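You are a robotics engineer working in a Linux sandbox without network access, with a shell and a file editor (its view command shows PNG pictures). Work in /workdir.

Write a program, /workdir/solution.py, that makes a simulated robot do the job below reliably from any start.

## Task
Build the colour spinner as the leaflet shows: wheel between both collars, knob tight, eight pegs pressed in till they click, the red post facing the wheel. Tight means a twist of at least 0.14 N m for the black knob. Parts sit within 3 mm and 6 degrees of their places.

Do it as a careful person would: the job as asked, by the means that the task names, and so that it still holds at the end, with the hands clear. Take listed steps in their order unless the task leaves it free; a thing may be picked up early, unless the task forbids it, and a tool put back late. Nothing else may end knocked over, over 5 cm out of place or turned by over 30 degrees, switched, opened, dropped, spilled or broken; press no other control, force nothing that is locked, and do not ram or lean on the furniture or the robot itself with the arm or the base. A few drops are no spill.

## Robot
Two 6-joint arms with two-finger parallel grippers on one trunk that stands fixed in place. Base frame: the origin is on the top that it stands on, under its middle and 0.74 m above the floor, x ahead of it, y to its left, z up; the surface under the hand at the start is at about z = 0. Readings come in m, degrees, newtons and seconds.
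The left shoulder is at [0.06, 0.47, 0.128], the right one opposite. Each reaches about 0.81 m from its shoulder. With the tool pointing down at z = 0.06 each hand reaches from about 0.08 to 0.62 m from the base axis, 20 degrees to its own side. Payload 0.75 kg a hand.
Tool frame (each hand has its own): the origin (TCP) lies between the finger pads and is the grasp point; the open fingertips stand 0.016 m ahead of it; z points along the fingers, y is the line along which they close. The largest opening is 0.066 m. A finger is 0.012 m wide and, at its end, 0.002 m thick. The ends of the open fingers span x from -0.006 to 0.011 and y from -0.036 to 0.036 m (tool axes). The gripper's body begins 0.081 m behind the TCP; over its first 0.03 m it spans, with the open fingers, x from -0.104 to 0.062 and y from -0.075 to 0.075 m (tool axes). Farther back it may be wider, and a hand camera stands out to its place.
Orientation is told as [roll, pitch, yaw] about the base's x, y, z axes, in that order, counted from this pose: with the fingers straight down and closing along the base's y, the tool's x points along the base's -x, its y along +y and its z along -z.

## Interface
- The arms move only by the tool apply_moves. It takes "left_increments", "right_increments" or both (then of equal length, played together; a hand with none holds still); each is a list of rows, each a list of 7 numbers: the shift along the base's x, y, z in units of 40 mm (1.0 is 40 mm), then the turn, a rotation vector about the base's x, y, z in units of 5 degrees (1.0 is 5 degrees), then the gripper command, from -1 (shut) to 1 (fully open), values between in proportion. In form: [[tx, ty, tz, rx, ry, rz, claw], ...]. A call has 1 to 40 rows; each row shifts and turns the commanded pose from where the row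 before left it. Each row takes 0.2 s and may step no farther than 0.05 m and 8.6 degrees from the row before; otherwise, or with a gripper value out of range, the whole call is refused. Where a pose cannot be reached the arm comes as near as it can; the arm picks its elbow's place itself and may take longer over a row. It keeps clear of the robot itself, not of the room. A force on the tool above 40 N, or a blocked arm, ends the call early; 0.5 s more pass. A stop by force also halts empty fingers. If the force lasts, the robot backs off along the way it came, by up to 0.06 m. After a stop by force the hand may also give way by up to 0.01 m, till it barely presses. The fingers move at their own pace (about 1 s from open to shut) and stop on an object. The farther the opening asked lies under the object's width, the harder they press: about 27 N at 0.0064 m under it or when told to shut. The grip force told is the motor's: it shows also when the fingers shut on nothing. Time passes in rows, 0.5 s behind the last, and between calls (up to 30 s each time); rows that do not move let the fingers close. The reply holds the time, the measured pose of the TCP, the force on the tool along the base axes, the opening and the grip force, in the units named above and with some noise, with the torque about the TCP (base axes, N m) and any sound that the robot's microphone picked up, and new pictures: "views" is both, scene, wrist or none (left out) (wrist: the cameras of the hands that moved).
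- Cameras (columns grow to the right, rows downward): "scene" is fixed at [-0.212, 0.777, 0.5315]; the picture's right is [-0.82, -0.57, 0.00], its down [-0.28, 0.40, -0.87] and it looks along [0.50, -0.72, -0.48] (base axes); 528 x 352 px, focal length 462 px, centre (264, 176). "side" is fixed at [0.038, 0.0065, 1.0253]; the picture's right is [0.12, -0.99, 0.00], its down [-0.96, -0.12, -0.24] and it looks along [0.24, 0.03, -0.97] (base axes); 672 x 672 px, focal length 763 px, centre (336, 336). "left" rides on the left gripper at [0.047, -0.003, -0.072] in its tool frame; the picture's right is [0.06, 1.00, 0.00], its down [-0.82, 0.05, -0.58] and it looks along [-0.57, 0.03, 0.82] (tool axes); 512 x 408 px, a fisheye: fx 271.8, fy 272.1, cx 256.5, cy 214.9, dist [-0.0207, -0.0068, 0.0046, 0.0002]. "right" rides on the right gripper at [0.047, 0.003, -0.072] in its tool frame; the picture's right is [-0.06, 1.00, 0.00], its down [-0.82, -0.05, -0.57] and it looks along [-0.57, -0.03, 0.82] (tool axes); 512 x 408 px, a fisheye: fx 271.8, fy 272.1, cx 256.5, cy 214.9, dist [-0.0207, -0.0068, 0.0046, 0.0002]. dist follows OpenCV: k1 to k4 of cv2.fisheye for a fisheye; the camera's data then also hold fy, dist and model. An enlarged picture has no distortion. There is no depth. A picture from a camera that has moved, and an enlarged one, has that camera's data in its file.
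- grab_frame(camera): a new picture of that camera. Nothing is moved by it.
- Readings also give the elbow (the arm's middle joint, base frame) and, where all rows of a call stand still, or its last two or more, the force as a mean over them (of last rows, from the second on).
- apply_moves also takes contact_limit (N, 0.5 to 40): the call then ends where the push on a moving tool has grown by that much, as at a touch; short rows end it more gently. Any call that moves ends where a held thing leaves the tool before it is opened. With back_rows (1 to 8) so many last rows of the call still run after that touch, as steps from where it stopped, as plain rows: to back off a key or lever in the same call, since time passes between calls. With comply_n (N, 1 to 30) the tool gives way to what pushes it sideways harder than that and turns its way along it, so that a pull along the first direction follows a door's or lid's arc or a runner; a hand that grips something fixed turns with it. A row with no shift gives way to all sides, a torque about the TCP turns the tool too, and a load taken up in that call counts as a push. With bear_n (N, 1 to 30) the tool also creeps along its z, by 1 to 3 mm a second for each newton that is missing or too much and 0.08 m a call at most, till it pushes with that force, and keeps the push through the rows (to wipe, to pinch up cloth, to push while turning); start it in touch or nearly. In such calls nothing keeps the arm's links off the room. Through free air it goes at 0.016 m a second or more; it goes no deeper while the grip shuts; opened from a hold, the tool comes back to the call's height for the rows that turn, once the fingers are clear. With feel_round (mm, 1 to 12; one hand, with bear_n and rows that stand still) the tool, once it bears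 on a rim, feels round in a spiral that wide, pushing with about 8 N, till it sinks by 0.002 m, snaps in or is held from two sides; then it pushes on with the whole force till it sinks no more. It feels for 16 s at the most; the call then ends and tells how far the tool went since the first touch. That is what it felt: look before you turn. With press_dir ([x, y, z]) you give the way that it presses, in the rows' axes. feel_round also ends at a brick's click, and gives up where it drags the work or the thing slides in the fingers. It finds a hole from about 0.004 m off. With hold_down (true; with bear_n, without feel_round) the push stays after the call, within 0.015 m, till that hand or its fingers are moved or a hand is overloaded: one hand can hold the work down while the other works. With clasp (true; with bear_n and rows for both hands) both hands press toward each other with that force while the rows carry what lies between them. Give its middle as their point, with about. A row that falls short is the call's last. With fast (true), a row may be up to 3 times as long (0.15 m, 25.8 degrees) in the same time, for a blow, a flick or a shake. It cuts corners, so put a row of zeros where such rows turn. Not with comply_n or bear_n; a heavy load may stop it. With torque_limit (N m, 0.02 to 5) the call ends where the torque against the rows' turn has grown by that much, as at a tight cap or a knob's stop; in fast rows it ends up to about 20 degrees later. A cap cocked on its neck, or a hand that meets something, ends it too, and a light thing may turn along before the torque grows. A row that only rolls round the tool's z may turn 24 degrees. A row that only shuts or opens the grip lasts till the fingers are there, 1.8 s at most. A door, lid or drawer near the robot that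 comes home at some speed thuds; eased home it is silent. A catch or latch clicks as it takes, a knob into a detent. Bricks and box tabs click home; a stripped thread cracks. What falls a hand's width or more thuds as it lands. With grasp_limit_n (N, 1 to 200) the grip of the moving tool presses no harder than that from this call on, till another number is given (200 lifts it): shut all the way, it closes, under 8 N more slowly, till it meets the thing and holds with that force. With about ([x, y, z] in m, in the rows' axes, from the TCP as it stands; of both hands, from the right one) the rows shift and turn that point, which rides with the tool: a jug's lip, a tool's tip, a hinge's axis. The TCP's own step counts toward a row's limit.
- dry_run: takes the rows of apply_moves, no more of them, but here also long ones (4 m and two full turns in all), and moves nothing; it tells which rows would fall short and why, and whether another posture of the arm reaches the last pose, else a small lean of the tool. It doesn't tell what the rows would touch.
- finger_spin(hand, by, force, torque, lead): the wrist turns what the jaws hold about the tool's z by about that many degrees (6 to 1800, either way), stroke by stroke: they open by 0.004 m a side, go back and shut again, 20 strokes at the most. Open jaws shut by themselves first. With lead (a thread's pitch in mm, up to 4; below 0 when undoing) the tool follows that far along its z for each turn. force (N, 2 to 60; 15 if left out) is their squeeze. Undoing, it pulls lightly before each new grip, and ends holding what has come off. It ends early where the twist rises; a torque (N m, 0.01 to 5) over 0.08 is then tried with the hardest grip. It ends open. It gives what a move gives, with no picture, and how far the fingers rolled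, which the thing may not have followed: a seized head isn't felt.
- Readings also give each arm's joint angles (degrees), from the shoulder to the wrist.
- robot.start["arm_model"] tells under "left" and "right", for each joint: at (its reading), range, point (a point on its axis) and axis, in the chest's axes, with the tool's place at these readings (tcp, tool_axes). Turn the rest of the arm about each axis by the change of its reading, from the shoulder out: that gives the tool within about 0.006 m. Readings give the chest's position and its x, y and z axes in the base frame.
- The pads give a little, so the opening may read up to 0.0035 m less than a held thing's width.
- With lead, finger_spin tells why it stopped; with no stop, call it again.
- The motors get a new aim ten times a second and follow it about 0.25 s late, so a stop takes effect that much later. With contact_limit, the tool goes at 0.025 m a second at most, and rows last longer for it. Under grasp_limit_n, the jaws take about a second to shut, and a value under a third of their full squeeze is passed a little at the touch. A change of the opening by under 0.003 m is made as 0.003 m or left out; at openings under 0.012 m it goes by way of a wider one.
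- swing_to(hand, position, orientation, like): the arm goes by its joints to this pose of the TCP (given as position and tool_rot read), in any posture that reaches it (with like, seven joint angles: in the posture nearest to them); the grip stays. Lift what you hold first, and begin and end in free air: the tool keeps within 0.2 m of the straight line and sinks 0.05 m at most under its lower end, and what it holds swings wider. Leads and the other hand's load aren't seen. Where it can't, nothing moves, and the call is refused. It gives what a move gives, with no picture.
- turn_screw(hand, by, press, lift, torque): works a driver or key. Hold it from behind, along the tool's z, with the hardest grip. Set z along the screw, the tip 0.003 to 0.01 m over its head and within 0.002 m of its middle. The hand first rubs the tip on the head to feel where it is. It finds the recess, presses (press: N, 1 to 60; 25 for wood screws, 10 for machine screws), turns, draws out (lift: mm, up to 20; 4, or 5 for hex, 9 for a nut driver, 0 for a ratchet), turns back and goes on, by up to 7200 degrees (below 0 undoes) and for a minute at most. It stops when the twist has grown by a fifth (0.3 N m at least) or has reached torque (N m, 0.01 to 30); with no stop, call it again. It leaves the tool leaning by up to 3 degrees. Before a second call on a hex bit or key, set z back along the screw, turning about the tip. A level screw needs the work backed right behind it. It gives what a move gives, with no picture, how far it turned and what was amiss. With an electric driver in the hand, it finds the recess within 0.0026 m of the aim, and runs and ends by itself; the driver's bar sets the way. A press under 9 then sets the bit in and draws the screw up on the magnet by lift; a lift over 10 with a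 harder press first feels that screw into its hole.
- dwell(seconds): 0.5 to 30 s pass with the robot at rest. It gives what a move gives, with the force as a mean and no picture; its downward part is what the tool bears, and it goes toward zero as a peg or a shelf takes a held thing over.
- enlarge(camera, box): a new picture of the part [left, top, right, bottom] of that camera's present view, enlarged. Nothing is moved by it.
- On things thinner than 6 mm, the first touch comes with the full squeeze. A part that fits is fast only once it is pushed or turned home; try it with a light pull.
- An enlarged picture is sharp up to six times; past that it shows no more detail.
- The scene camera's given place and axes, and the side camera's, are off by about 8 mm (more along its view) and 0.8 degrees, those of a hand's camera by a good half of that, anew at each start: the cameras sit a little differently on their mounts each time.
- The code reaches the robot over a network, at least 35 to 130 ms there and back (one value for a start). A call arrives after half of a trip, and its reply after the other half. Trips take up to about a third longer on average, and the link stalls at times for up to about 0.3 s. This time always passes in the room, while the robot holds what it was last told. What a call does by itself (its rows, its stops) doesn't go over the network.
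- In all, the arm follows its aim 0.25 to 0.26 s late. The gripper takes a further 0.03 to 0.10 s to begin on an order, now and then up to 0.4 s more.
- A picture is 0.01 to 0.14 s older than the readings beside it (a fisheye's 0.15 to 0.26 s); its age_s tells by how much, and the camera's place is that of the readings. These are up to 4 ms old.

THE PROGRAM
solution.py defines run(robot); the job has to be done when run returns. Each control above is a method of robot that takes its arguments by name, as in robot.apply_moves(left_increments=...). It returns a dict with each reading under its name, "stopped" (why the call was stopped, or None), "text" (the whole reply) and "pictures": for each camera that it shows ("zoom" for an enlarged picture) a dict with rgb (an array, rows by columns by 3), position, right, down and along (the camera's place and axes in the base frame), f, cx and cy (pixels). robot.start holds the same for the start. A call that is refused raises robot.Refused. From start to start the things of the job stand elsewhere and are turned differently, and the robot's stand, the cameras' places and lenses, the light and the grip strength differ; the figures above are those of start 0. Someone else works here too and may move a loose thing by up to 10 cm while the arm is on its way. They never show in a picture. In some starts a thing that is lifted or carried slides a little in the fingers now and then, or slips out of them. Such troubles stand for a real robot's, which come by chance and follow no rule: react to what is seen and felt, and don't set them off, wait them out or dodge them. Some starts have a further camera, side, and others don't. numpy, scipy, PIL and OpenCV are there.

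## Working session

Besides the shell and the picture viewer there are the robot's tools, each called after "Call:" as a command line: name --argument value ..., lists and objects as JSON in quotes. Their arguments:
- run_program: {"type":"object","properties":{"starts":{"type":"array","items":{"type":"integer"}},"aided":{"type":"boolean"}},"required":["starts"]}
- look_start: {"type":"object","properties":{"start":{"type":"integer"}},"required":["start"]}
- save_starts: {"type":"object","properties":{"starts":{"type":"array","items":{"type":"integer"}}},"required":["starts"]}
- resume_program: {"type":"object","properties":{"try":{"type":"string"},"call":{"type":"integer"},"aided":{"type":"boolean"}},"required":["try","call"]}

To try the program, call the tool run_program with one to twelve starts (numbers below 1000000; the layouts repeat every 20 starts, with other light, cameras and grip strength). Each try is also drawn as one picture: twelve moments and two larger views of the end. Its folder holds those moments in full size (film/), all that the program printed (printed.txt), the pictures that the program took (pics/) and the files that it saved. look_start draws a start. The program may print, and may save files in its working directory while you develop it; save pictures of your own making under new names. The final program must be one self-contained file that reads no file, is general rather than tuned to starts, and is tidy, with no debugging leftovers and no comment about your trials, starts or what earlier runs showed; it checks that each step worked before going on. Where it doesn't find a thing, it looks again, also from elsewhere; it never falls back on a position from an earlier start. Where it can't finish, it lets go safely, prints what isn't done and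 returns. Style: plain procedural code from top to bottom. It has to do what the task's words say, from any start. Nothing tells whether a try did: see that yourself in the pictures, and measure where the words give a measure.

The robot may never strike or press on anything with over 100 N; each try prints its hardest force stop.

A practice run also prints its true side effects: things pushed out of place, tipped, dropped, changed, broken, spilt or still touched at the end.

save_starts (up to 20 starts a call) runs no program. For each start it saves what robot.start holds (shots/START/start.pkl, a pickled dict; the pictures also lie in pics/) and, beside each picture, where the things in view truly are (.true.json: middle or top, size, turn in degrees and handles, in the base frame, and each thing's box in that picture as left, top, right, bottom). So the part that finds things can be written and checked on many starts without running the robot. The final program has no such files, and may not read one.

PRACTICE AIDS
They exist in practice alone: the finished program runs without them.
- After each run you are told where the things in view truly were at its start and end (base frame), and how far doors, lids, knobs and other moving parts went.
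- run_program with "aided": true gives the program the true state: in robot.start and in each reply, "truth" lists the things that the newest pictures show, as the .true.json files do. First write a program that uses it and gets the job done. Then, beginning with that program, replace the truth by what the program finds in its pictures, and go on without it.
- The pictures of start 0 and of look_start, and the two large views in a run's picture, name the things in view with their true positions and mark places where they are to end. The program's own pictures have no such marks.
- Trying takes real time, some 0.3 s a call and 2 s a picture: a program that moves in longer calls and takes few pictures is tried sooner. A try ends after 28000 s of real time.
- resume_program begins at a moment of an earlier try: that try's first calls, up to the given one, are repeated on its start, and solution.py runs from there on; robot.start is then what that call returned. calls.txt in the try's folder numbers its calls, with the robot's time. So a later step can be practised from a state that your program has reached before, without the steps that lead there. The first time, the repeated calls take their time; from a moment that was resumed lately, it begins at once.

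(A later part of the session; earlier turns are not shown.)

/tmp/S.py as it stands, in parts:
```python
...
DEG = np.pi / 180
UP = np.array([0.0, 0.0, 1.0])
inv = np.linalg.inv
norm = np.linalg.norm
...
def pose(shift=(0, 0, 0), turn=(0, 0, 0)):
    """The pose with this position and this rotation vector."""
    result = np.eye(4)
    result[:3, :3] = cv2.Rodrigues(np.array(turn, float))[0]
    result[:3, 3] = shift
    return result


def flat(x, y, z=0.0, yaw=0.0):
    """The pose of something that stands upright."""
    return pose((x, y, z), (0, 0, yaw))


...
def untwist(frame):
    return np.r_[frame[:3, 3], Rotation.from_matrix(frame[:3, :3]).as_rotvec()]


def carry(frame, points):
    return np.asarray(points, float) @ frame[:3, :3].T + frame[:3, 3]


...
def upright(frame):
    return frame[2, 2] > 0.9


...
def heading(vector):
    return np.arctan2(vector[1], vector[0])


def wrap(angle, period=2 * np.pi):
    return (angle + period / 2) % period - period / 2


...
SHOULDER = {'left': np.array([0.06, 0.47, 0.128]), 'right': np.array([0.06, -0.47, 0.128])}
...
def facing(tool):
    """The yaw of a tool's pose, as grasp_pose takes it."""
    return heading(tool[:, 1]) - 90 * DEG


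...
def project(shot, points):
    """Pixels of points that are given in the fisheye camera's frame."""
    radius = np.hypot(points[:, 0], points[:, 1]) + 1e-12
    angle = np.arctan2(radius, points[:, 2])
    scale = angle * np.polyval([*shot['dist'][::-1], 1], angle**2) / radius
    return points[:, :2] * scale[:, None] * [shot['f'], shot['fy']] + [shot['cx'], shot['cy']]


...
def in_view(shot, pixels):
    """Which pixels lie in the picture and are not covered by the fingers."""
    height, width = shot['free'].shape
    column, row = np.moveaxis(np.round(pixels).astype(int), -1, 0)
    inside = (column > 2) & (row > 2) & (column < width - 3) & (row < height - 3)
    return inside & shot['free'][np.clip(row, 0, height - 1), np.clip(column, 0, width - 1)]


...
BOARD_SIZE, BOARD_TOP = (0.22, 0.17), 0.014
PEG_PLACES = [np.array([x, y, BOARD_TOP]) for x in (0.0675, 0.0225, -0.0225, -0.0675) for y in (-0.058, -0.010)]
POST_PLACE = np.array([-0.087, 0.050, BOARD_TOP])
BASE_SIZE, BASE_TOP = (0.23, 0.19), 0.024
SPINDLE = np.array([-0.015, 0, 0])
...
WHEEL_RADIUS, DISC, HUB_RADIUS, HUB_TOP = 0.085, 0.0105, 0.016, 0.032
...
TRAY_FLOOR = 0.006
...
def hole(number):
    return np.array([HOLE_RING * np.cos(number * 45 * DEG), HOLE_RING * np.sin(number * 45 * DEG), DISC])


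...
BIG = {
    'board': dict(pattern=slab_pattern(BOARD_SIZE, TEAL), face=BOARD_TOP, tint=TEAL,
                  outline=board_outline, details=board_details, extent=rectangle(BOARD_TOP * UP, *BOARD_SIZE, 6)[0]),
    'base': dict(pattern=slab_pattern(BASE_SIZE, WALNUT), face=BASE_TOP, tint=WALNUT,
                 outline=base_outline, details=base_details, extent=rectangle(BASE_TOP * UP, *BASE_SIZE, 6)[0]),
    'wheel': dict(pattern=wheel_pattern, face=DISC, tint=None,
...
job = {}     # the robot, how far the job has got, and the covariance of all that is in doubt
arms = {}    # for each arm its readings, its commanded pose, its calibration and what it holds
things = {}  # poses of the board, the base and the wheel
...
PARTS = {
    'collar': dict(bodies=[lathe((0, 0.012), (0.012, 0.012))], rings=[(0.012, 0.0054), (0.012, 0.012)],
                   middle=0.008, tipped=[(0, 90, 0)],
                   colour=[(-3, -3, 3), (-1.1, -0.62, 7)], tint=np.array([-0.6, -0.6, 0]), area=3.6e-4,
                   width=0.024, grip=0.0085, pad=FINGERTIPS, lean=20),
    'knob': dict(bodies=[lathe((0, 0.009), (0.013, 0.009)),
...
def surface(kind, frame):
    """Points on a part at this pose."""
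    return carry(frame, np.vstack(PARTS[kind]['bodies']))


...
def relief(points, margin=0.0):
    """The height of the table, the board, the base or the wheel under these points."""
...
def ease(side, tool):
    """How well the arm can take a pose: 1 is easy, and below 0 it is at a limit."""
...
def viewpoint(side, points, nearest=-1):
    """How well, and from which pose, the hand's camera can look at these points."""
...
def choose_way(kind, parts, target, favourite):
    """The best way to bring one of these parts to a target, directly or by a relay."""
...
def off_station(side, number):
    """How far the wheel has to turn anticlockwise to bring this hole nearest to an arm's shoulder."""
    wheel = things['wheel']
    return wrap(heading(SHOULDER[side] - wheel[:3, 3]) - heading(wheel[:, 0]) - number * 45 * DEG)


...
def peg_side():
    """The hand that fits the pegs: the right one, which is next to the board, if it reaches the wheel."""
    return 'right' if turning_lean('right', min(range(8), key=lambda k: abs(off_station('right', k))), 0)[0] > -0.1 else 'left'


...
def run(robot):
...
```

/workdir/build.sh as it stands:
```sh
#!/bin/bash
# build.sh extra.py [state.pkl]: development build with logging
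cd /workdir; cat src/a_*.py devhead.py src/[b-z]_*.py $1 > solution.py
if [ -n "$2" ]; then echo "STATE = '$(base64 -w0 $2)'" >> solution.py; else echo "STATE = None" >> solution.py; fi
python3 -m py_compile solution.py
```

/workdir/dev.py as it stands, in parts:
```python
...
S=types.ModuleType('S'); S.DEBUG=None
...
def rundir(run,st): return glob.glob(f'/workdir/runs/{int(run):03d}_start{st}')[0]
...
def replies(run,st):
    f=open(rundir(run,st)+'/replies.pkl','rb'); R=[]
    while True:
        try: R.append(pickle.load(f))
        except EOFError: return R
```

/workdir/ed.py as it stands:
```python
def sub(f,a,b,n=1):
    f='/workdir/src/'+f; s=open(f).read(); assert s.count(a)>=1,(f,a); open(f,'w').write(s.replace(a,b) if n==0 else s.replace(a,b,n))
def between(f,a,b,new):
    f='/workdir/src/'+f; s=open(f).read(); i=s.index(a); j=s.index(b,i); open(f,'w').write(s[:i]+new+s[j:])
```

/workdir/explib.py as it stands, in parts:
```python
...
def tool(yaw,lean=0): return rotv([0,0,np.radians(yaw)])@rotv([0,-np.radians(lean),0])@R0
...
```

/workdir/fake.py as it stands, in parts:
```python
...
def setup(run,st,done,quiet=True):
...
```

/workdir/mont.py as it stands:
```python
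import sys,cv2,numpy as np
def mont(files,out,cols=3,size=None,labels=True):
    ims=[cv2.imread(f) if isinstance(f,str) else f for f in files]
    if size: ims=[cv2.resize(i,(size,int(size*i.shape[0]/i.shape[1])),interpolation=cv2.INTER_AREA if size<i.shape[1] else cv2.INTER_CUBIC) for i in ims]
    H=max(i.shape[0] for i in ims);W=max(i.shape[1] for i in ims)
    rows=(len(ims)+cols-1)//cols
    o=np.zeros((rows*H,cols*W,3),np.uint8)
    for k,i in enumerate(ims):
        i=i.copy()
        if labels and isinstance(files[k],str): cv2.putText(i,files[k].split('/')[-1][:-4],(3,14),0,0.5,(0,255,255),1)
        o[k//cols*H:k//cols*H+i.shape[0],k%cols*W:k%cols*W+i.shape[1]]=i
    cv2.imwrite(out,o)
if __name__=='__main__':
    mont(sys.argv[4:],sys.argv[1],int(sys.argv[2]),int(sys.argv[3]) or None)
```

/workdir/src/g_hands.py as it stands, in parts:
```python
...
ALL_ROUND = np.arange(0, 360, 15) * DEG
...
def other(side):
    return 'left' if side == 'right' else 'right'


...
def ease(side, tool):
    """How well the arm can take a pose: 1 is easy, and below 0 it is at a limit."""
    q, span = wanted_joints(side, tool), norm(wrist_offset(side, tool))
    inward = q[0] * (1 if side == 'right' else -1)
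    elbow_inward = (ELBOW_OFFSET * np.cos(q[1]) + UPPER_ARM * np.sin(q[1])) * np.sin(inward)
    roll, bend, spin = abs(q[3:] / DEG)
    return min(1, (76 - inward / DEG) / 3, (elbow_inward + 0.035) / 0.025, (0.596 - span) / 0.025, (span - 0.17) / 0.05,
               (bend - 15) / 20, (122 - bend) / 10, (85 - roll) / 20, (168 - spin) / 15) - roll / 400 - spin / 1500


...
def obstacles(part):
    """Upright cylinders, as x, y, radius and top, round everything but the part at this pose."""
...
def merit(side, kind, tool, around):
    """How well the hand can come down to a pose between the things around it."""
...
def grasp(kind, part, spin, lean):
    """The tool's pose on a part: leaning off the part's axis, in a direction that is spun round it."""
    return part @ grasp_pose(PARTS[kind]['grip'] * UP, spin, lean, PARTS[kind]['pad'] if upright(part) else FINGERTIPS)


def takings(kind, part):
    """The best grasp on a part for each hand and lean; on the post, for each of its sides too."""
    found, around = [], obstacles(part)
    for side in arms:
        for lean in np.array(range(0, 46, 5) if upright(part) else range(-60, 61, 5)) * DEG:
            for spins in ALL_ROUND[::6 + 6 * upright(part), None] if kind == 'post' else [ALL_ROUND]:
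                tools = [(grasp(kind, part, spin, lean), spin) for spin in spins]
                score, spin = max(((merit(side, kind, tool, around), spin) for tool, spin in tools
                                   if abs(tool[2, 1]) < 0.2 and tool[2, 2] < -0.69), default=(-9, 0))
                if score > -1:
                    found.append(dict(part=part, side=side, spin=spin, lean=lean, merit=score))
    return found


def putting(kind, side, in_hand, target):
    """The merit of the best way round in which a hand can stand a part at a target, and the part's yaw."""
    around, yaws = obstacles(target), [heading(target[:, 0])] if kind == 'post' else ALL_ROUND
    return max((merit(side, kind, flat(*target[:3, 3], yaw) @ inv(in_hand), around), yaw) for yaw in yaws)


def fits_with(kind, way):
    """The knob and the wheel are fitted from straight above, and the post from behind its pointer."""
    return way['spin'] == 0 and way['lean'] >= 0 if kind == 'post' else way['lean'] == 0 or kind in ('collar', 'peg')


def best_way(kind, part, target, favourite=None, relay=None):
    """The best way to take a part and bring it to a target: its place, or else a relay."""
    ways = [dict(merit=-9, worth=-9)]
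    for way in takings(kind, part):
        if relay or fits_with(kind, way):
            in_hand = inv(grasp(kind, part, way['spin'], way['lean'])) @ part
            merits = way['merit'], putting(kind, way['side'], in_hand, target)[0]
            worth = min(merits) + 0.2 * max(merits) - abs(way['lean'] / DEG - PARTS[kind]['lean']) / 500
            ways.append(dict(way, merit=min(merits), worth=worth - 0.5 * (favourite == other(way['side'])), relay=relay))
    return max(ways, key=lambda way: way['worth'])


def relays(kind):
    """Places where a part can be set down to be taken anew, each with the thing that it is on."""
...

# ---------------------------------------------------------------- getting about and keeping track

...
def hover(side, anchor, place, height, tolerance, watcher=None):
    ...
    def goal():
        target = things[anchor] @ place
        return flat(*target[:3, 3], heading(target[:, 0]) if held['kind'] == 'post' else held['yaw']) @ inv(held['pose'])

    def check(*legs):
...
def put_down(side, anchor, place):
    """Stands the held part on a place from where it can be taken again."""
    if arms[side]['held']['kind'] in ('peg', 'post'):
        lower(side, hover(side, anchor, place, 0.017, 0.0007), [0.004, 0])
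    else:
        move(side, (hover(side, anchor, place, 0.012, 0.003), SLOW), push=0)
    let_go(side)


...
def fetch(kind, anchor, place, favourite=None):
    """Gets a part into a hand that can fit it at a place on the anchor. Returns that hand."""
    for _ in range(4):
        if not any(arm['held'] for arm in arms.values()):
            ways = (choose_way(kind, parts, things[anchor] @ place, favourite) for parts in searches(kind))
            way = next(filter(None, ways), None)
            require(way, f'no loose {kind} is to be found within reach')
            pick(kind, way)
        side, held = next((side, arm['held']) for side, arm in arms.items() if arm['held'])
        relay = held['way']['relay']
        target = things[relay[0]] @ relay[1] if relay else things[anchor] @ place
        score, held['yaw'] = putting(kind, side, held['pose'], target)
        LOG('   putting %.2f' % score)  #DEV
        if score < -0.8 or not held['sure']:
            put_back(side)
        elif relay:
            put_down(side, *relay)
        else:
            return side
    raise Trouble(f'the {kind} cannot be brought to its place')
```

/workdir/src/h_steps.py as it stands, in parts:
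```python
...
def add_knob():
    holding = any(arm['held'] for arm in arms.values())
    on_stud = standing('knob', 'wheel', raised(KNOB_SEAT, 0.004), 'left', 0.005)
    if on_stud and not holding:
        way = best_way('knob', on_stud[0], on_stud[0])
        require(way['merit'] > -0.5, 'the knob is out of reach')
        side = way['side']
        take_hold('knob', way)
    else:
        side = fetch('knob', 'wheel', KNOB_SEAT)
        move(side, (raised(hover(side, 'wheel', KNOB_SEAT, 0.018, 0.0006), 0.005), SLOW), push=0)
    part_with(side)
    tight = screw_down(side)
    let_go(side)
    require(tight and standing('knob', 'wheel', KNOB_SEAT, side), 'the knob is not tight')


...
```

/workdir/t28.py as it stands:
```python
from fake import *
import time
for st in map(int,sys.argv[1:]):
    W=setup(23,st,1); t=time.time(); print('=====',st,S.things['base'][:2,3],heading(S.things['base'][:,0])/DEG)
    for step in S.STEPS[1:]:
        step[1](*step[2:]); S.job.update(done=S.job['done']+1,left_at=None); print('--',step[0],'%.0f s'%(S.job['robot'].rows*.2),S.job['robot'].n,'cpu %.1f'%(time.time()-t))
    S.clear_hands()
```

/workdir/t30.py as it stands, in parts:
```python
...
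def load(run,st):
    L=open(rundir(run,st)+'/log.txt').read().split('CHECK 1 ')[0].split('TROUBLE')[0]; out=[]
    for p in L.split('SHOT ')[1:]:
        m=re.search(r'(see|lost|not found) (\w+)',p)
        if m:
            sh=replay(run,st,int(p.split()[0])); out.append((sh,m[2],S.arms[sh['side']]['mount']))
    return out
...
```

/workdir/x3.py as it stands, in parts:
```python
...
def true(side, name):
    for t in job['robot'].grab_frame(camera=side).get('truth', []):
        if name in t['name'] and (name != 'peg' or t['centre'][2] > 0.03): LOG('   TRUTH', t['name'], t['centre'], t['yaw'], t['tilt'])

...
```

```bash
cd /workdir && cat > t34.py <<'E'
from fake import *
import time
for st in (1,3,5,10,14):
    W=setup(23,st,5); print('=====',st,S.things['base'][:2,3],'%.0f'%(heading(S.things['base'][:,0])/DEG))
    for name in ('board','base','wheel'):
        for side in S.arms:
            pts=carry(S.things[name],S.BIG[name]['extent']); sc,tool=S.viewpoint(side,pts); a=S.arms[side]
            shown=in_view(a['lens'], project(a['lens'], carry(inv(tool @ a['mount']), pts))).mean()
            print('  ',name,side,'%.2f shown %.2f ease %.2f yaw %.0f lean %.0f z %.2f'%(sc,shown,S.ease(side,tool),wrap(facing(tool))/DEG,np.arccos(-tool[2,2])/DEG,tool[2,3]),end=';')
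        print()
    S.job['loose']={k:[] for k in W}
    for kind,target in (('peg',S.things['wheel']@flat(*hole(min(range(8),key=lambda k:abs(S.off_station('right',k)))))),('post',S.things['base']@S.POST_SEAT),('knob',S.things['wheel']@S.KNOB_SEAT)):
      S.job['bare']={0,3,7}
      for where in (S.things['board'][:3,3]+BOARD_TOP*UP,np.array([0.16,-0.02,0]),np.array([0.42,0.0,0])):
        s=''; t=time.time()
        for yaw in range(0,360,45):
            tipped=PARTS[kind]['tipped'][0]
            rest=pose(turn=np.array(tipped)*DEG)@flat(0,0,-PARTS[kind]['middle']); part=flat(*where[:2],S.relief(where)-S.surface(kind,rest)[:,2].min(),yaw*DEG)@rest
            w=S.choose_way(kind,[part],target,'right' if kind=='peg' else None)
            s+=' --' if w is None else ' %s%.0f/%.1f%s'%(w['side'][0],w['lean']/DEG,w['merit'],'R'*bool(w['relay']))
        print('  ',kind,where[:2],s,'%.1f'%((time.time()-t)/8))
E
python3 t34.py; python3 - <<'E'
from dev import *
L=open(rundir(23,14)+'/log.txt').read(); print(L.split('CHECK 5 ')[0][-900:])
E
```

```text
fingers right [ 4.94  2.63 -5.07] 1.0
===== 1 [0.25 0.13] 12
   board left 2.16 shown 0.96 ease 0.99 yaw -60 lean 20 z 0.19;   board right 2.52 shown 1.00 ease 0.96 yaw 0 lean 0 z 0.24;
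   base left 2.41 shown 1.00 ease 0.98 yaw -75 lean 0 z 0.24;   base right 2.06 shown 0.92 ease 1.00 yaw 75 lean 20 z 0.19;
   wheel left 2.59 shown 1.00 ease 0.96 yaw 0 lean 0 z 0.19;   wheel right 2.17 shown 1.00 ease 0.97 yaw 90 lean 20 z 0.19;
   peg [ 0.29 -0.13]  r55/0.6 r60/0.6 r55/0.6 r55/0.6 r60/0.6 -- r60/0.5 r55/0.6 0.1
   peg [ 0.16 -0.02]  r60/0.6 -- -- -- -- -- r60/-0.1 r55/0.6 0.5
   peg [0.42 0.  ]  -- -- l-50/0.5 -- r-55/0.6 r-55/0.3 r55/0.6 -- 0.4
   post [ 0.29 -0.13]  -- -- -- -- l50/0.3R -- -- -- 0.1
   post [ 0.16 -0.02]  -- -- -- -- -- -- -- -- 0.1
   post [0.42 0.  ]  -- -- -- -- l-45/0.5R -- -- -- 0.1
   knob [ 0.29 -0.13]  r45/0.7R r60/0.7R l-55/0.8R r-50/0.7R r-55/0.7R r-60/0.1R r-60/0.6R r45/0.7R 0.9
   knob [ 0.16 -0.02]  l-55/0.7R l-60/0.3R -- -- -- -- r-60/0.2R r50/0.7R 0.8
   knob [0.42 0.  ]  -- -- l-60/0.8R l-60/0.7R l-55/0.8R r-60/0.7R r-50/0.7R -- 0.9
fingers right [ 5.02 -3.13 -2.53] 1.0
===== 3 [0.3  0.13] -104
   board left 2.22 shown 1.00 ease 0.99 yaw -75 lean 20 z 0.19;   board right 2.52 shown 1.00 ease 0.96 yaw 0 lean 0 z 0.24;
   base left 2.20 shown 0.92 ease 0.95 yaw -15 lean 10 z 0.24;   base right 2.16 shown 1.00 ease 0.96 yaw 90 lean 20 z 0.19;
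   wheel left 2.52 shown 1.00 ease 0.96 yaw 0 lean 0 z 0.24;   wheel right 2.15 shown 0.96 ease 0.98 yaw 60 lean 20 z 0.19;
   peg [ 0.29 -0.14]  r55/0.7 r60/0.6 r55/0.7 r55/0.7 r60/0.6 -- r60/0.5 r60/0.6 0.2
   peg [ 0.16 -0.02]  r60/0.6 l-55/0.6 -- -- -- -- -- r60/0.6 0.5
   peg [0.42 0.  ]  -- -- l-55/0.6 l-55/0.4 r-55/0.6 r-55/0.2 r60/0.6 -- 0.3
   post [ 0.29 -0.14]  r50/0.3R r45/0.6R r45/0.6R -- l-45/0.3R r-50/0.2R -- -- 0.1
   post [ 0.16 -0.02]  -- r-50/0.2R r-50/0.2R -- -- -- -- -- 0.1
   post [0.42 0.  ]  r-45/0.5R -- -- -- -- -- -- r-50/-0.2R 0.1
   knob [ 0.29 -0.14]  r45/0.7R r60/0.7R l-50/0.8R r55/0.7R r-55/0.7R r-60/0.0R r-60/0.6R r45/0.7R 0.9
   knob [ 0.16 -0.02]  l-55/0.7R l-60/0.8R l-55/0.0R -- -- -- r-60/0.1R r50/0.7R 0.8
   knob [0.42 0.  ]  -- -- l-55/0.8R l-60/0.8R l-55/0.8R r-60/0.7R r-45/0.7R -- 0.8
fingers right [ 3.72 -1.36 -1.47] 1.0
===== 5 [0.27 0.11] 175
   board left 2.16 shown 1.00 ease 0.96 yaw -90 lean 20 z 0.19;   board right 2.43 shown 0.96 ease 0.95 yaw 0 lean 0 z 0.24;
   base left 2.08 shown 0.83 ease 0.93 yaw 45 lean 0 z 0.24;   base right 2.08 shown 0.92 ease 0.99 yaw 60 lean 20 z 0.19;
   wheel left 2.52 shown 1.00 ease 0.96 yaw 0 lean 0 z 0.24;   wheel right 2.16 shown 0.96 ease 0.99 yaw 60 lean 20 z 0.19;
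   peg [ 0.24 -0.13]  r60/0.7 r60/0.7 r55/0.7 r60/0.4 -- r60/-0.1 r60/0.3 r60/0.7 0.2
   peg [ 0.16 -0.02]  -- -- -- -- -- -- -- -- 0.8
   peg [0.42 0.  ]  -- -- -- -- r-55/0.6 r-55/0.3 r60/0.7 -- 0.5
   post [ 0.24 -0.13]  r55/-0.1R r45/0.1R r45/0.1R -- r-50/0.1R -- -- -- 0.1
   post [ 0.16 -0.02]  -- -- -- -- -- -- -- -- 0.1
   post [0.42 0.  ]  r-45/0.1R -- -- -- -- -- r-55/-0.2R r55/-0.1R 0.1
   knob [ 0.24 -0.13]  r45/0.7R r55/0.7R l-55/0.8R r-60/0.6R r-60/-0.0R r-60/0.1R r-60/0.4R r45/0.7R 1.0
   knob [ 0.16 -0.02]  -- -- -- -- -- -- -- r50/0.7R 0.8
   knob [0.42 0.  ]  -- -- l-55/0.8R l-60/0.4R l-60/0.8R r-60/0.6R r-50/0.7R -- 0.8
fingers right [ 3.11 -1.74 -3.6 ] 1.0
===== 10 [0.31 0.04] -93
   board left 2.00 shown 1.00 ease 0.99 yaw -75 lean 25 z 0.19;   board right 2.52 shown 1.00 ease 0.96 yaw 0 lean 0 z 0.24;
   base left 2.30 shown 0.96 ease 0.94 yaw 0 lean 10 z 0.24;   base right 2.14 shown 1.00 ease 0.94 yaw 90 lean 20 z 0.19;
   wheel left 2.59 shown 1.00 ease 0.96 yaw 0 lean 0 z 0.19;   wheel right 2.20 shown 0.96 ease 0.85 yaw 60 lean 10 z 0.19;
   peg [ 0.28 -0.24]  r55/0.7 r55/0.7 r55/0.7 r60/0.7 r60/0.7 -- r60/0.7 r60/0.7 0.1
   peg [ 0.16 -0.02]  -- -- -- -- -- -- -- r60/0.7 0.6
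   peg [0.42 0.  ]  -- -- -- -- -- -- -- -- 0.7
   post [ 0.28 -0.24]  r50/0.4R r50/0.6R r45/0.7R r45/0.5R r45/0.7R r50/0.6R r50/0.6R -- 0.1
   post [ 0.16 -0.02]  -- r-55/0.3R -- -- l60/-0.0R -- -- -- 0.1
   post [0.42 0.  ]  -- -- -- -- -- -- -- -- 0.1
   knob [ 0.28 -0.24]  r45/0.8R r45/0.8R r45/0.8R r45/0.8R r50/0.7R -- r-60/0.7R r45/0.8R 1.0
   knob [ 0.16 -0.02]  l-60/0.0R l-60/0.0R l-60/0.3R -- -- -- r-60/0.0R r-55/0.7R 0.9
   knob [0.42 0.  ]  -- -- -- -- -- -- -- -- 0.8
fingers right [-4.21 -2.44 -2.81] 1.0
===== 14 [0.26 0.05] -166
   board left 2.00 shown 1.00 ease 0.99 yaw -75 lean 25 z 0.19;   board right 2.53 shown 1.00 ease 0.97 yaw 0 lean 0 z 0.24;
   base left 2.13 shown 0.88 ease 0.98 yaw -90 lean 0 z 0.24;   base right 2.15 shown 0.88 ease 0.99 yaw 75 lean 10 z 0.19;
   wheel left 2.51 shown 1.00 ease 0.95 yaw 0 lean 0 z 0.24;   wheel right 2.45 shown 1.00 ease 0.96 yaw 30 lean 10 z 0.19;
   peg [ 0.29 -0.23]  r55/0.7 r55/0.7 r55/0.7 r55/0.7 r60/0.6 -- r60/0.6 r55/0.7 0.1
   peg [ 0.16 -0.02]  -- -- -- -- -- -- r60/0.1 r60/0.6 0.5
   peg [0.42 0.  ]  -- -- -- -- -- -- r-55/0.6 -- 0.6
   post [ 0.29 -0.23]  -- -- -- -- -- -- -- -- 0.1
   post [ 0.16 -0.02]  -- -- -- -- -- -- -- -- 0.1
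   post [0.42 0.  ]  -- -- -- -- -- -- -- -- 0.1
   knob [ 0.29 -0.23]  r45/0.7R r50/0.7R r45/0.7R r45/0.7R r50/0.7R -- r-60/0.7R r45/0.7R 1.0
   knob [ 0.16 -0.02]  -- l-60/0.7R l-60/0.4R -- -- -- r-60/0.3R r45/0.7R 1.0
   knob [0.42 0.  ]  -- -- l60/0.7R -- l-60/0.5R -- -- -- 0.9
.0094 3.1 
  move r 476.4 [273.8  38.6 119.7] miss [-4.1  6.6 10.5] [ 0.5 -0.9 -0.3  0.4 -0.9 -0. ] dq [0. 0. 0. 0. 0. 0.] F [1.7 3.1 0. ] M [-5. -7. -5.] lead [0.3 0.1 0.9 0.5 0.  0.7] w 0.027 0.1 
  move r 478.6 [273.4  43.1 181.5] miss [-0.2  4.6 11.8] [ 0.2  0.3 -2.8  0.1  0.7 -0.8] dq [  0.    2.3 -13.9   0.   11.6   0. ] F [-3.4 -6.  -1.9] M [ 1. -1.  2.] lead [ 0.2  0.8  2.1  0.4 -0.7  0.5] w 0.027 0.1 
  move r 486.2 [282.3  -7.7 184.2] miss [-0.6  2.4 -1.8] [ 0.2  0.2 -0.   0.1 -0.5 -0.8] dq [ -2.9 -12.8  22.   -0.5  -6.2 186.8] F [2.7 5.3 1. ] M [-1.  6. -1.] lead [-0.3 -0.6  0.3  0.   0.2  0.4] w 0.0659 0.1 
SHOT 55 right
   align -6.0 16.0 [14.9]
lost wheel 0.20276497695852536 44
see wheel 1.00 200 [-0.8 -0.5 -0.3] [ 0.  -0.   1.8] at [270.6  52.   35.7] -10.2 err [ 0.7  0.1 -0.5 -1.4  0.8  1.1]
sectors [1.6 5.  5.  5.  4.1 5.  5.  5. ]
   seated knob [0.  0.1 1.8] 0.79 0.90
```

```bash
cd /workdir && python3 - <<'E'
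from ed import *
sub('g_hands.py','range(0, 46, 5) if upright(part) else range(-60, 61, 5)','range(0, 46, 5) if upright(part) else range(-130, 131, 5)')
between('g_hands.py','def putting(','def fits_with','''def putting(kind, side, in_hand, target):
    """The merit of the best way round in which a hand can set a part at a target, and that turn."""
    around, turns = obstacles(target), ALL_ROUND if upright(target) and kind != 'post' else [0]
    return max((merit(side, kind, target @ flat(0, 0, 0, turn) @ inv(in_hand), around), turn) for turn in turns)


''')
between('g_hands.py','def best_way(','# ---------------------------------------------------------------- getting about','''def best_way(kind, grasps, target, favourite=None, relay=None):
    """Of these grasps, the best one for bringing a part to a target: its place, or else a relay."""
    ways = [dict(merit=-9, worth=-9)]
    for way in grasps:
        if relay or fits_with(kind, way):
            in_hand = inv(grasp(kind, way['part'], way['spin'], way['lean'])) @ way['part']
            merits = way['merit'], putting(kind, way['side'], in_hand, target)[0]
            worth = min(merits) + 0.2 * max(merits) - abs(way['lean'] / DEG - PARTS[kind]['lean']) / 500
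            ways.append(dict(way, merit=min(merits), worth=worth - 0.5 * (favourite == other(way['side']))))
    return dict(max(ways, key=lambda way: way['worth']), relay=relay, detours=0)


def standing_relays(kind):
    """Places where a part can be stood to be taken anew, each with the thing that it is on."""
    if kind == 'post':
        return [('board', flat(*POST_PLACE, k * 90 * DEG)) for k in range(4)]
    if kind == 'peg':
        return [('board', flat(*PEG_PLACES[k])) for k in job['bare']]
    if job['mounted']:
        return [('wheel', flat(0, 0, DISC, (k + 0.5) * 45 * DEG) @ flat(0.054, 0)) for k in (1, 2, 3, 6, 7)]
    return [('base', flat(*SPINDLE[:2], BASE_TOP, k * 60 * DEG) @ flat(0.06, 0)) for k in range(1, 6) if kind != 'wheel']


def lying_relays(kind, part):
    """The ways round in which a lying part can be laid on the board."""
    rest = pose(turn=untwist(part)[3:]) @ flat(0, 0, -PARTS[kind]['middle'])
    return [('board', flat(0.02, 0.035, BOARD_TOP - surface(kind, rest)[:, 2].min(), yaw) @ rest) for yaw in ALL_ROUND[::2]]


def promise(way):
    return way['merit'] - way['detours'] - 2 * (way['merit'] < -0.1)


def choose_way(kind, parts, target, favourite=None, may_lie=True):
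    """The best way to bring one of these parts to a target: directly, or else by relays."""
    way, detour = best_way(kind, [], target), 0.6 if kind == 'peg' else 0.1
    for part in parts:
        if way['merit'] < 0.4:
            way = max(way, best_way(kind, takings(kind, part), target, favourite), key=promise)
    for part in parts[:1] * int(promise(way) < 0.5 - detour):
        grasps = takings(kind, part)
        for anchor, place in standing_relays(kind) + (lying_relays(kind, part) if may_lie and not upright(part) else []):
            between = things[anchor] @ place
            first = best_way(kind, grasps, between, relay=(anchor, place))
            if first['merit'] - detour > promise(way):
                onward = (best_way(kind, takings(kind, between), target) if upright(place) else
                          choose_way(kind, [between], target, may_lie=False))
                first.update(merit=min(first['merit'], onward['merit']), detours=onward['detours'] + detour)
                way = max(way, first, key=promise)
    return way


''')
sub('g_hands.py','''        target = things[anchor] @ place
        return flat(*target[:3, 3], heading(target[:, 0]) if held['kind'] == 'post' else held['yaw']) @ inv(held['pose'])
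''','''        return things[anchor] @ place @ flat(0, 0, 0, held['turn']) @ inv(held['pose'])
''')
sub('g_hands.py',"score, held['yaw'] = putting","score, held['turn'] = putting")
sub('g_hands.py','''    """Stands the held part on a place from where it can be taken again."""
    if arms[side]['held']['kind'] in ('peg', 'post'):''','''    """Sets the held part on a place from where it can be taken again."""
    if arms[side]['held']['kind'] in ('peg', 'post') and upright(place):''')
sub('g_hands.py',"way = next(filter(None, ways), None)","way = next((way for way in ways if way['merit'] > -0.1), None)")
sub('h_steps.py',"best_way('knob', on_stud[0], on_stud[0])","best_way('knob', takings('knob', on_stud[0]), on_stud[0])")
s=open('t34.py').read()
s=s.replace("if w is None else","if w['merit']<-0.1 else").replace("'R'*bool(w['relay'])","('R' if upright(w['relay'][1]) else 'L') if w['relay'] else ''").replace("for name in ('board','base','wheel'):","for name in ():").replace("(1,3,5,10,14)","(1,5,14)")
open('t34.py','w').write(s)
E
python3 t34.py
```

```text
Still running in the background as job /tmp/bash_jobs.1000/35f1d7eb41b6 (pid 5799).
```

```bash
cat /tmp/bash_jobs.1000/35f1d7eb41b6/stdout; kill -- -$(cat /tmp/bash_jobs.1000/35f1d7eb41b6/pid)
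```

```text
(no output)
```

```bash
cd /workdir && cat > t35.py <<'E'
from fake import *
import time,cProfile,pstats
W=setup(23,1,5); S.job['loose']={k:[] for k in W}; S.job['bare']={0,3,7}
def lying(kind,where,yaw,k=0):
    rest=pose(turn=np.array(PARTS[kind]['tipped'][k])*DEG)@flat(0,0,-PARTS[kind]['middle']); return flat(*where[:2],S.relief(where)-S.surface(kind,rest)[:,2].min(),yaw*DEG)@rest
part=lying('post',S.things['board'][:3,3],0)
t=time.time(); g=S.takings('post',part); print(len(g),time.time()-t)
part=lying('peg',S.things['board'][:3,3],225)
t=time.time(); g=S.takings('peg',part); print(len(g),time.time()-t)
target=S.things['wheel']@flat(*hole(min(range(8),key=lambda k:abs(S.off_station('right',k)))))
cProfile.run("w=S.choose_way('peg',[part],target,'right')",'/tmp/p'); print(w); pstats.Stats('/tmp/p').sort_stats('cumtime').print_stats(14)
E
timeout 200 python3 t35.py | cut -c1-150 | grep -v "^$"
```

```text
fingers right [ 4.94  2.63 -5.07] 1.0
46 0.030353546142578125
33 0.08787250518798828
{'part': array([[-0.  ,  0.71, -0.71,  0.29],
       [-0.  , -0.71, -0.71, -0.13],
       [-1.  ,  0.  ,  0.  ,  0.02],
       [ 0.  ,  0.  ,  0.  ,  1.  ]]), 'side': 'right', 'spin': np.float64(0.0), 'lean': np.float64(1.2217304763960306), 'merit': np.float64(0.3805217
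Sat Dec 26 09:30:50 2026    /tmp/p
         321785 function calls (321664 primitive calls) in 0.272 seconds
   Ordered by: cumulative time
   List reduced from 83 to 14 due to restriction <14>
   ncalls  tottime  percall  cumtime  percall filename:lineno(function)
        1    0.000    0.000    0.272    0.272 {built-in method builtins.exec}
        1    0.000    0.000    0.272    0.272 <string>:1(<module>)
        1    0.000    0.000    0.272    0.272 /tmp/S.py:1009(choose_way)
  296/175    0.000    0.000    0.164    0.001 {built-in method builtins.max}
      864    0.004    0.000    0.145    0.000 /tmp/S.py:933(merit)
        2    0.000    0.000    0.145    0.072 /tmp/S.py:976(best_way)
       33    0.000    0.000    0.142    0.004 /tmp/S.py:965(putting)
      825    0.003    0.000    0.141    0.000 /tmp/S.py:968(<genexpr>)
        1    0.001    0.001    0.127    0.127 /tmp/S.py:951(takings)
      985    0.007    0.000    0.123    0.000 /tmp/S.py:882(ease)
      985    0.003    0.000    0.109    0.000 /tmp/S.py:478(wanted_joints)
     2577    0.006    0.000    0.105    0.000 /tmp/S.py:946(grasp)
     2577    0.013    0.000    0.099    0.000 /tmp/S.py:76(grasp_pose)
    11599    0.019    0.000    0.098    0.000 /tmp/S.py:17(pose)
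```

```bash
cd /workdir && python3 - <<'E'
from ed import *
sub('g_hands.py','''        if relay or fits_with(kind, way):''','''        if (relay or fits_with(kind, way)) and (abs(way['lean']) < 61 * DEG or not upright(target)):''')
sub('g_hands.py','''            between = things[anchor] @ place
            first =''','''            if way['merit'] > 0.3 and not upright(place):
                break
            between = things[anchor] @ place
            first =''')
s=open('t34.py').read()
s=s.replace("(1,5,14)","(5,)").replace("range(0,360,45)","range(0,360,60)")
open('t34.py','w').write(s)
E
timeout 400 python3 -u t34.py
```

```text
fingers right [ 3.72 -1.36 -1.47] 1.0
===== 5 [0.27 0.11] 175
   peg [ 0.24 -0.13]  r55/0.7 r60/0.7 r60/0.7 r85/0.7L r-85/0.7L r60/0.7 0.3
   peg [ 0.16 -0.02]  -- -- -- -- -- -- 1.7
   peg [0.42 0.  ]  r115/0.7L l-45/0.1 r130/0.4L r-55/0.6 r-55/0.2 r50/0.4 0.3
   post [ 0.24 -0.13]  r80/0.2L r45/0.2R r-50/0.2R r-50/0.2R r80/0.2L r80/0.2L 0.9
   post [ 0.16 -0.02]  -- -- -- -- r110/0.2L -- 0.8
   post [0.42 0.  ]  r-45/0.2R -- r110/0.2L l-55/0.2L l-65/0.2L r75/0.2L 0.7
   knob [ 0.24 -0.13]  r45/0.9R l-50/0.8R r-55/0.8R r85/0.9L r-85/0.8L r50/0.8R 0.7
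   knob [ 0.16 -0.02]  -- -- r-100/0.8L -- -- r-55/0.8R 4.0
   knob [0.42 0.  ]  r-115/0.5L l45/0.8R l-60/0.5R l-55/0.9R r-60/0.8R r45/0.8R 0.4
```

```bash
cd /workdir && timeout 300 python3 t28.py 10 14 2>&1 | grep -v "SNAP\|putting\|TURN" | tail -60 && ./build.sh ""
```

```text
PICK peg right lean 20 spin 0 yaw -90 merit 0.87 
-- peg 1 204 s 81 cpu 2.3
PICK peg right lean 0 spin 135 yaw 45 merit 0.99 
-- peg 2 246 s 98 cpu 2.8
PICK peg right lean 0 spin 120 yaw 30 merit 0.99 
-- peg 3 288 s 115 cpu 3.3
PICK peg right lean 10 spin 135 yaw 45 merit 0.99 
-- peg 4 330 s 132 cpu 3.8
PICK peg right lean 10 spin 150 yaw 60 merit 0.99 
-- peg 5 372 s 149 cpu 4.3
PICK peg right lean 10 spin 135 yaw 45 merit 0.99 
-- peg 6 413 s 166 cpu 4.8
PICK peg right lean 10 spin 150 yaw 60 merit 0.99 
-- peg 7 456 s 183 cpu 5.4
PICK peg right lean 10 spin 135 yaw 45 merit 0.99 
-- peg 8 499 s 201 cpu 6.0
PICK post right lean 5 spin 0 yaw 0 merit 0.96 
  POST 8 [-0.55 -3.62 -8.55] [0 0 0]
  POST 14 [ -1.1   -6.36 -14.91] [0 0 0]
-- the red post 541 s 218 cpu 6.2
fingers right [-4.21 -2.44 -2.81] 1.0
===== 14 [0.26 0.03] -165.81185224747634
PICK collar right lean 10 spin 135 yaw 45 merit 0.98 
-- the lower collar 37 s 14 cpu 0.5
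PICK wheel left lean 0 spin 315 yaw -30 merit 0.99 
-- the wheel 82 s 33 cpu 0.9
PICK collar right lean 15 spin 135 yaw 45 merit 0.99 
-- the upper collar 116 s 47 cpu 1.4
PICK knob right lean 0 spin 120 yaw 30 merit 0.58 
STOP torque 
  STROKE 0 0.50 [273.55  30.14  83.34]
-- the knob 166 s 68 cpu 1.8
PICK peg right lean 20 spin 0 yaw -90 merit 0.87 
-- peg 1 198 s 81 cpu 2.2
PICK peg right lean 0 spin 135 yaw 45 merit 0.99 
-- peg 2 239 s 98 cpu 2.7
PICK peg right lean 0 spin 120 yaw 30 merit 0.99 
-- peg 3 280 s 115 cpu 3.1
PICK peg right lean 10 spin 135 yaw 45 merit 0.99 
-- peg 4 322 s 132 cpu 3.6
PICK peg right lean 10 spin 150 yaw 60 merit 0.99 
-- peg 5 363 s 149 cpu 4.1
PICK peg right lean 10 spin 135 yaw 45 merit 1.00 
-- peg 6 404 s 166 cpu 4.6
PICK peg right lean 10 spin 150 yaw 60 merit 1.00 
-- peg 7 446 s 183 cpu 5.2
PICK peg right lean 10 spin 135 yaw 45 merit 0.99 
-- peg 8 489 s 201 cpu 5.7
Traceback (most recent call last):
  File "/workdir/t28.py", line 6, in <module>
    step[1](*step[2:]); S.job.update(done=S.job['done']+1,left_at=None); print('--',step[0],'%.0f s'%(S.job['robot'].rows*.2),S.job['robot'].n,'cpu %.1f'%(time.time()-t))
    ~~~~~~~^^^^^^^^^^^
  File "/tmp/S.py", line 1635, in add_post
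    side = fetch('post', 'base', POST_SEAT)
  File "/tmp/S.py", line 1371, in fetch
    require(way, f'no loose {kind} is to be found within reach')
    ~~~~~~~^^^^^^^^^^^^^^^^^^^^^^^^^^^^^^^^^^^^^^^^^^^^^^^^^^^^^
  File "/tmp/S.py", line 436, in require
    raise Trouble(otherwise)
S.Trouble: no loose post is to be found within reach
```

```bash
cd /workdir && ls shots | tr '\n' ' '; ls shots/14 shots/14/pics; python3 - <<'E'
import json,glob
for f in glob.glob('shots/14/pics/*.true.json')[:1]:
    d=json.load(open(f)); print(str(d)[:900])
E
```

```text
0 1 10 11 12 13 14 15 16 17 18 19 2 3 4 5 6 7 8 9 shots/14:
pics
start.pkl

shots/14/pics:
000_left.json
000_left.png
000_left.true.json
000_right.json
000_right.png
000_right.true.json
000_scene.json
000_scene.png
000_scene.true.json
000_side.json
000_side.png
000_side.true.json
{'time_s': 0.0, 'things': [{'name': 'spindle base', 'centre': [0.26, 0.029, 0.046], 'size': [0.23, 0.19, 0.091], 'yaw': -166.0, 'tilt': 0, 'foot_top_z': [0.0, 0.091], 'box': [224, 301, 412, 474]}, {'name': 'brass collar', 'centre': [0.346, -0.19, 0.02], 'size': [0.024, 0.024, 0.012], 'yaw': -123.0, 'tilt': 0, 'foot_top_z': [0.014, 0.026], 'box': [466, 418, 483, 437]}, {'name': 'colour wheel', 'centre': [0.286, 0.311, 0.022], 'size': [0.17, 0.17, 0.032], 'yaw': -75.0, 'tilt': 0, 'foot_top_z': [0.006, 0.038], 'box': [151, 235, 257, 319]}, {'name': 'brass collar', 'centre': [0.34, -0.257, 0.02], 'size': [0.024, 0.024, 0.012], 'yaw': -90.0, 'tilt': 0, 'foot_top_z': [0.014, 0.026], 'box': [501, 449, 520, 468]}, {'name': 'red marker post', 'centre': [0.358, -0.146, 0.045], 'size': [0.049, 0.014, 0.082], 'yaw': -180.0, 'tilt': 0, 'foot_top_z': [0.004, 0.086], 'box': [440, 370, 470, 422]}, {'nam
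```

```bash
cd /workdir && python3 - <<'E'
from ed import *
sub('g_hands.py','spin / 1500','spin / 700')
sub('g_hands.py','''        for lean in np.array(range(0, 46, 5) if upright(part) else range(-130, 131, 5)) * DEG:''','''        for lean in np.array(range(-20 * (kind == 'post'), 46, 5) if upright(part) else range(-130, 131, 5)) * DEG:''')
sub('g_hands.py',"way['spin'] == 0 and way['lean'] >= 0 if","way['spin'] == 0 and way['lean'] > -21 * DEG if")
E
cat > t36.py <<'E'
# planning feasibility on all layouts, also with the base moved
from fake import *
import json,time
W=setup(23,1,5)
for a in S.arms.values(): a['error']=np.zeros(12)
def layout(st):
    T={}
    for f in glob.glob(f'shots/{st}/pics/*.true.json'):
        for t in json.load(open(f))['things']: T.setdefault(t['name'],{})[tuple(t['centre'])]=t
    g=lambda n: list(T[n].values())
    b=g('peg board')[0]; B=flat(*b['centre'][:2],0,b['yaw']*DEG)
    p=g('red marker post')[0]
    if norm(carry(B,POST_PLACE)[:2]-p['centre'][:2])>0.02: B=B@flat(0,0,0,np.pi)
    b=g('spindle base')[0]; w=g('colour wheel')[0]
    return B,flat(*b['centre'][:2],0,b['yaw']*DEG),flat(*w['centre'][:2],TRAY_FLOOR),dict(post=[flat(*carry(B,POST_PLACE),p['yaw']*DEG)],knob=[flat(*g('black knob')[0]['centre'][:2],BOARD_TOP)],collar=[flat(*c['centre'][:2],BOARD_TOP) for c in g('brass collar')],peg=[flat(*carry(B,q)) for q in PEG_PLACES])
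def plan(st,shift=(0,0),pegs=True):
    B,A,Wh,L=layout(st); A=flat(*shift)@A; S.things.update(board=B,base=A,wheel=Wh); S.job.update(loose=L,mounted=False,pegs=[],bare=set()); out=[]
    def go(kind,anchor,place,fav=None):
        parts=[Wh] if kind=='wheel' else sorted(L[kind],key=lambda f:norm(f[:3,3]-SHOULDER['right']))
        w=S.choose_way(kind,parts,S.things[anchor]@place,fav); out.append((kind,w))
        if kind!='wheel' and 'part' in w:
            L[kind][:]=[f for f in L[kind] if f is not w['part']]
            S.job['bare']|={k for k in range(8) if norm(carry(B,PEG_PLACES[k])-w['part'][:3,3])<.005}
    go('collar','base',S.COLLAR_SEAT); go('wheel','base',S.WHEEL_SEAT); S.job['mounted']=True; S.things['wheel']=flat(*(A@S.WHEEL_SEAT)[:3,3])
    go('collar','wheel',S.TOP_COLLAR_SEAT); go('knob','wheel',S.KNOB_SEAT)
    side=S.peg_side(); c=S.things['wheel'][:3,3]
    for k in range(8):
        S.things['wheel']=flat(*c,heading(SHOULDER[side]-c)+k*45*DEG); go('peg','wheel',flat(*hole(-k%8)),side); S.job['pegs'].append(-k%8)
    go('post','base',S.POST_SEAT)
    return side,out
def fmt(w): return '--' if w['merit']<-0.1 else '%s%.0f/%.1f%s'%(w['side'][0],w['lean']/DEG,w['merit'],'R'*bool(w['relay']))
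if __name__=='__main__':
  for st in range(20):
    side,out=plan(st); print(st,S.things['base'][:2,3],'%4.0f'%(heading(S.things['base'][:,0])/DEG),side[0],*[fmt(w) for k,w in out],flush=True)
E
timeout 500 python3 t36.py
```

```text
fingers right [ 4.94  2.63 -5.07] 1.0
0 [0.29 0.14]  -93 r r35/0.7 l0/1.0 r35/0.7 r25/0.8R r20/0.8 r20/0.9 r20/0.8 r20/0.9 r20/0.9 r20/0.9 r20/0.9 r20/1.0 r10/0.8
1 [0.25 0.13]   11 r r25/0.8 l0/1.0 r25/0.8 r15/1.0R r10/1.0 r10/1.0 r10/1.0 r15/1.0 r15/1.0 r15/1.0 r15/1.0 r20/1.0 r0/0.8R
2 [0.32 0.13] -157 r r35/0.7 l0/1.0 r35/0.7 r25/0.8R r20/0.8 r20/0.9 r20/0.8 r20/0.9 r20/0.9 r20/0.9 r20/0.9 r20/1.0 r0/0.8R
3 [0.29 0.13] -104 r r35/0.5 l0/1.0 r35/0.7 r25/0.8R r15/0.9 r15/0.9 r15/0.9 r15/1.0 r15/1.0 r15/1.0 r15/1.0 r20/0.9 r10/0.8
4 [0.25 0.14]   21 r r25/0.8 l0/1.0 r25/0.8 r15/1.0R r10/1.0 r10/1.0 r10/1.0 r15/1.0 r15/1.0 r15/1.0 r15/1.0 r20/1.0 r0/0.8R
5 [0.28 0.11]  175 r r25/0.8 l0/0.8 r25/0.8 r15/0.9R r10/1.0 r10/1.0 r10/1.0 r10/1.0 r15/1.0 r15/1.0 r15/1.0 r20/0.9 l-20/0.8
6 [0.24 0.12]  156 r r25/0.8 l0/1.0 r25/0.8 r15/1.0R r10/1.0 r10/1.0 r10/1.0 r15/1.0 r15/1.0 r15/1.0 r15/1.0 r20/1.0 r0/0.8R
7 [0.27 0.13]  -87 r r30/0.8 l0/1.0 r30/0.8 r20/0.9R r15/0.9 r15/0.9 r15/0.9 r15/1.0 r15/1.0 r15/1.0 r15/1.0 r20/0.9 r10/0.8
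8 [0.31 0.12] -171 r r30/0.8 l0/1.0 r30/0.8 r20/0.9R r15/0.9 r15/0.9 r15/1.0 r15/1.0 r15/1.0 r15/1.0 r15/1.0 r20/1.0 r0/0.8R
9 [0.31 0.13]  173 r r35/0.7 l0/1.0 r35/0.7 r25/0.8R r15/0.9 r15/0.9 r15/1.0 r15/1.0 r15/1.0 r15/1.0 r15/1.0 r20/1.0 r0/0.8RTraceback (most recent call last):
  File "/workdir/t36.py", line 34, in <module>
    side,out=plan(st); print(st,S.things['base'][:2,3],'%4.0f'%(heading(S.things['base'][:,0])/DEG),side[0],*[fmt(w) for k,w in out],flush=True)
             ~~~~^^^^
  File "/workdir/t36.py", line 17, in plan
    B,A,Wh,L=layout(st); A=flat(*shift)@A; S.things.update(board=B,base=A,wheel=Wh); S.job.update(loose=L,mounted=False,pegs=[],bare=set()); out=[]
             ~~~~~~^^^^
  File "/workdir/t36.py", line 11, in layout
    b=g('peg board')[0]; B=flat(*b['centre'][:2],0,b['yaw']*DEG)
      ~^^^^^^^^^^^^^
  File "/workdir/t36.py", line 10, in <lambda>
    g=lambda n: list(T[n].values())
                     ~^^^
KeyError: 'peg board'
```

```bash
cd /workdir && python3 - <<'E'
s=open('t36.py').read()
s=s.replace("    g=lambda n: list(T[n].values())\n","""    if len(T)<7 or any(n not in T for n in ('peg board','red marker post','black knob','colour wheel','spindle base')) or len(T.get('brass collar',[]))<2:
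        for d in sorted(glob.glob(f'runs/*_start{st}/replies.pkl'))[-1:]:
            for r in replies(int(d[5:8]),st)[:12]:
                for t in r[4].get('truth') or []:
                    if t['name'] not in T or t['name']=='brass collar' and len(T[t['name']])<2: T.setdefault(t['name'],{})[tuple(t['centre'])]=t
    g=lambda n: list(T[n].values())
""").replace("for st in range(20):\n    side,out=plan(st);","for st in range(10,20):\n    try: side,out=plan(st)\n    except KeyError as e: print(st,'no',e); continue\n    pass;")
open('t36.py','w').write(s)
E
timeout 500 python3 t36.py
```

```text
fingers right [ 4.94  2.63 -5.07] 1.0
10 [0.26 0.03]  -93 r r10/1.0 l0/1.0 r10/0.9 r0/0.5 r15/0.8 r0/1.0 r5/1.0 r10/1.0 r10/1.0 r10/1.0 r10/1.0 r15/1.0 r0/0.8
11 [0.29 0.14]  159 r r30/0.8 l0/1.0 r30/0.8 r20/0.9R r15/0.9 r15/0.9 r15/1.0 r15/1.0 r15/1.0 r15/1.0 r15/1.0 r20/1.0 r0/0.8R
12 [0.3  0.14]  -88 r r35/0.7 l0/1.0 r40/0.7 r25/0.8R r20/0.8 r20/0.8 r20/0.8 r20/0.9 r20/0.9 r20/0.9 r20/0.9 r20/0.9 r15/0.8
13 [0.29 0.12]  -92 r r30/0.7 l0/1.0 r30/0.8 r20/0.9R r15/0.9 r15/0.9 r15/1.0 r15/1.0 r15/1.0 r15/1.0 r15/1.0 r20/1.0 r5/0.8
14 [0.26 0.03] -166 r r10/1.0 l0/1.0 r20/0.9 r0/0.7 r15/0.8 r0/1.0 r5/1.0 r10/1.0 r10/1.0 r10/1.0 r10/1.0 r15/1.0 r-10/0.8
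15 [0.29 0.13]  -96 r r35/0.7 l0/1.0 r35/0.7 r25/0.8R r15/0.9 r15/0.9 r15/1.0 r15/1.0 r15/1.0 r15/1.0 r15/1.0 r20/1.0 r10/0.8
16 [0.25 0.11]  -86 r r25/0.8 l0/1.0 r25/0.8 r15/1.0R r10/1.0 r10/1.0 r10/1.0 r15/1.0 r15/1.0 r15/1.0 r15/1.0 r20/1.0 r0/0.8
17 [0.29 0.13]   72 r r25/0.8 l0/1.0 r25/0.8 r15/1.0R r10/1.0 r10/1.0 r10/1.0 r15/1.0 r15/1.0 r15/1.0 r15/1.0 r20/0.9 l-20/0.4
18 [0.33 0.15]  -92 r r40/0.7 l0/1.0 r40/0.7 r35/0.7R r25/0.8 r25/0.8 r25/0.8 r25/0.8 r25/0.8 r25/0.8 r25/0.8 r25/0.9 r15/0.8
19 [0.31 0.13]    8 r r30/0.8 l0/1.0 r30/0.8 r20/0.9R r15/0.9 r15/0.9 r15/1.0 r15/1.0 r15/1.0 r15/1.0 r15/1.0 r20/1.0 r0/0.8R
```

```bash
cd /workdir && cat > t37.py <<'E'
from t36 import *
rng=np.random.default_rng(0)
for st in list(range(20))*3:
    for _ in range(50):
        B,A,Wh,L=layout(st); a=rng.uniform(0,2*np.pi); sh=rng.uniform(0.04,0.1)*np.array([np.cos(a),np.sin(a)]); A=flat(*sh)@A
        pts=carry(A,S.BIG['base']['extent'])
        if (abs(carry(inv(B),pts)[:,:2])<np.array(BOARD_SIZE)/2).all(1).any() or norm(pts[:,:2]-Wh[:2,3],axis=1).min()<0.1 or pts[:,0].max()>0.5 or norm(pts[:,:2],axis=1).min()<0.07: continue
        side,out=plan(st,sh); print(st,S.things['base'][:2,3],'%4.0f'%(heading(S.things['base'][:,0])/DEG),side[0],*[fmt(w) for k,w in out],flush=True); break
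E
./build.sh "" && (nice -n 19 timeout 2400 python3 t37.py > t37.txt 2>&1 &)
```

```text
(no output)
```

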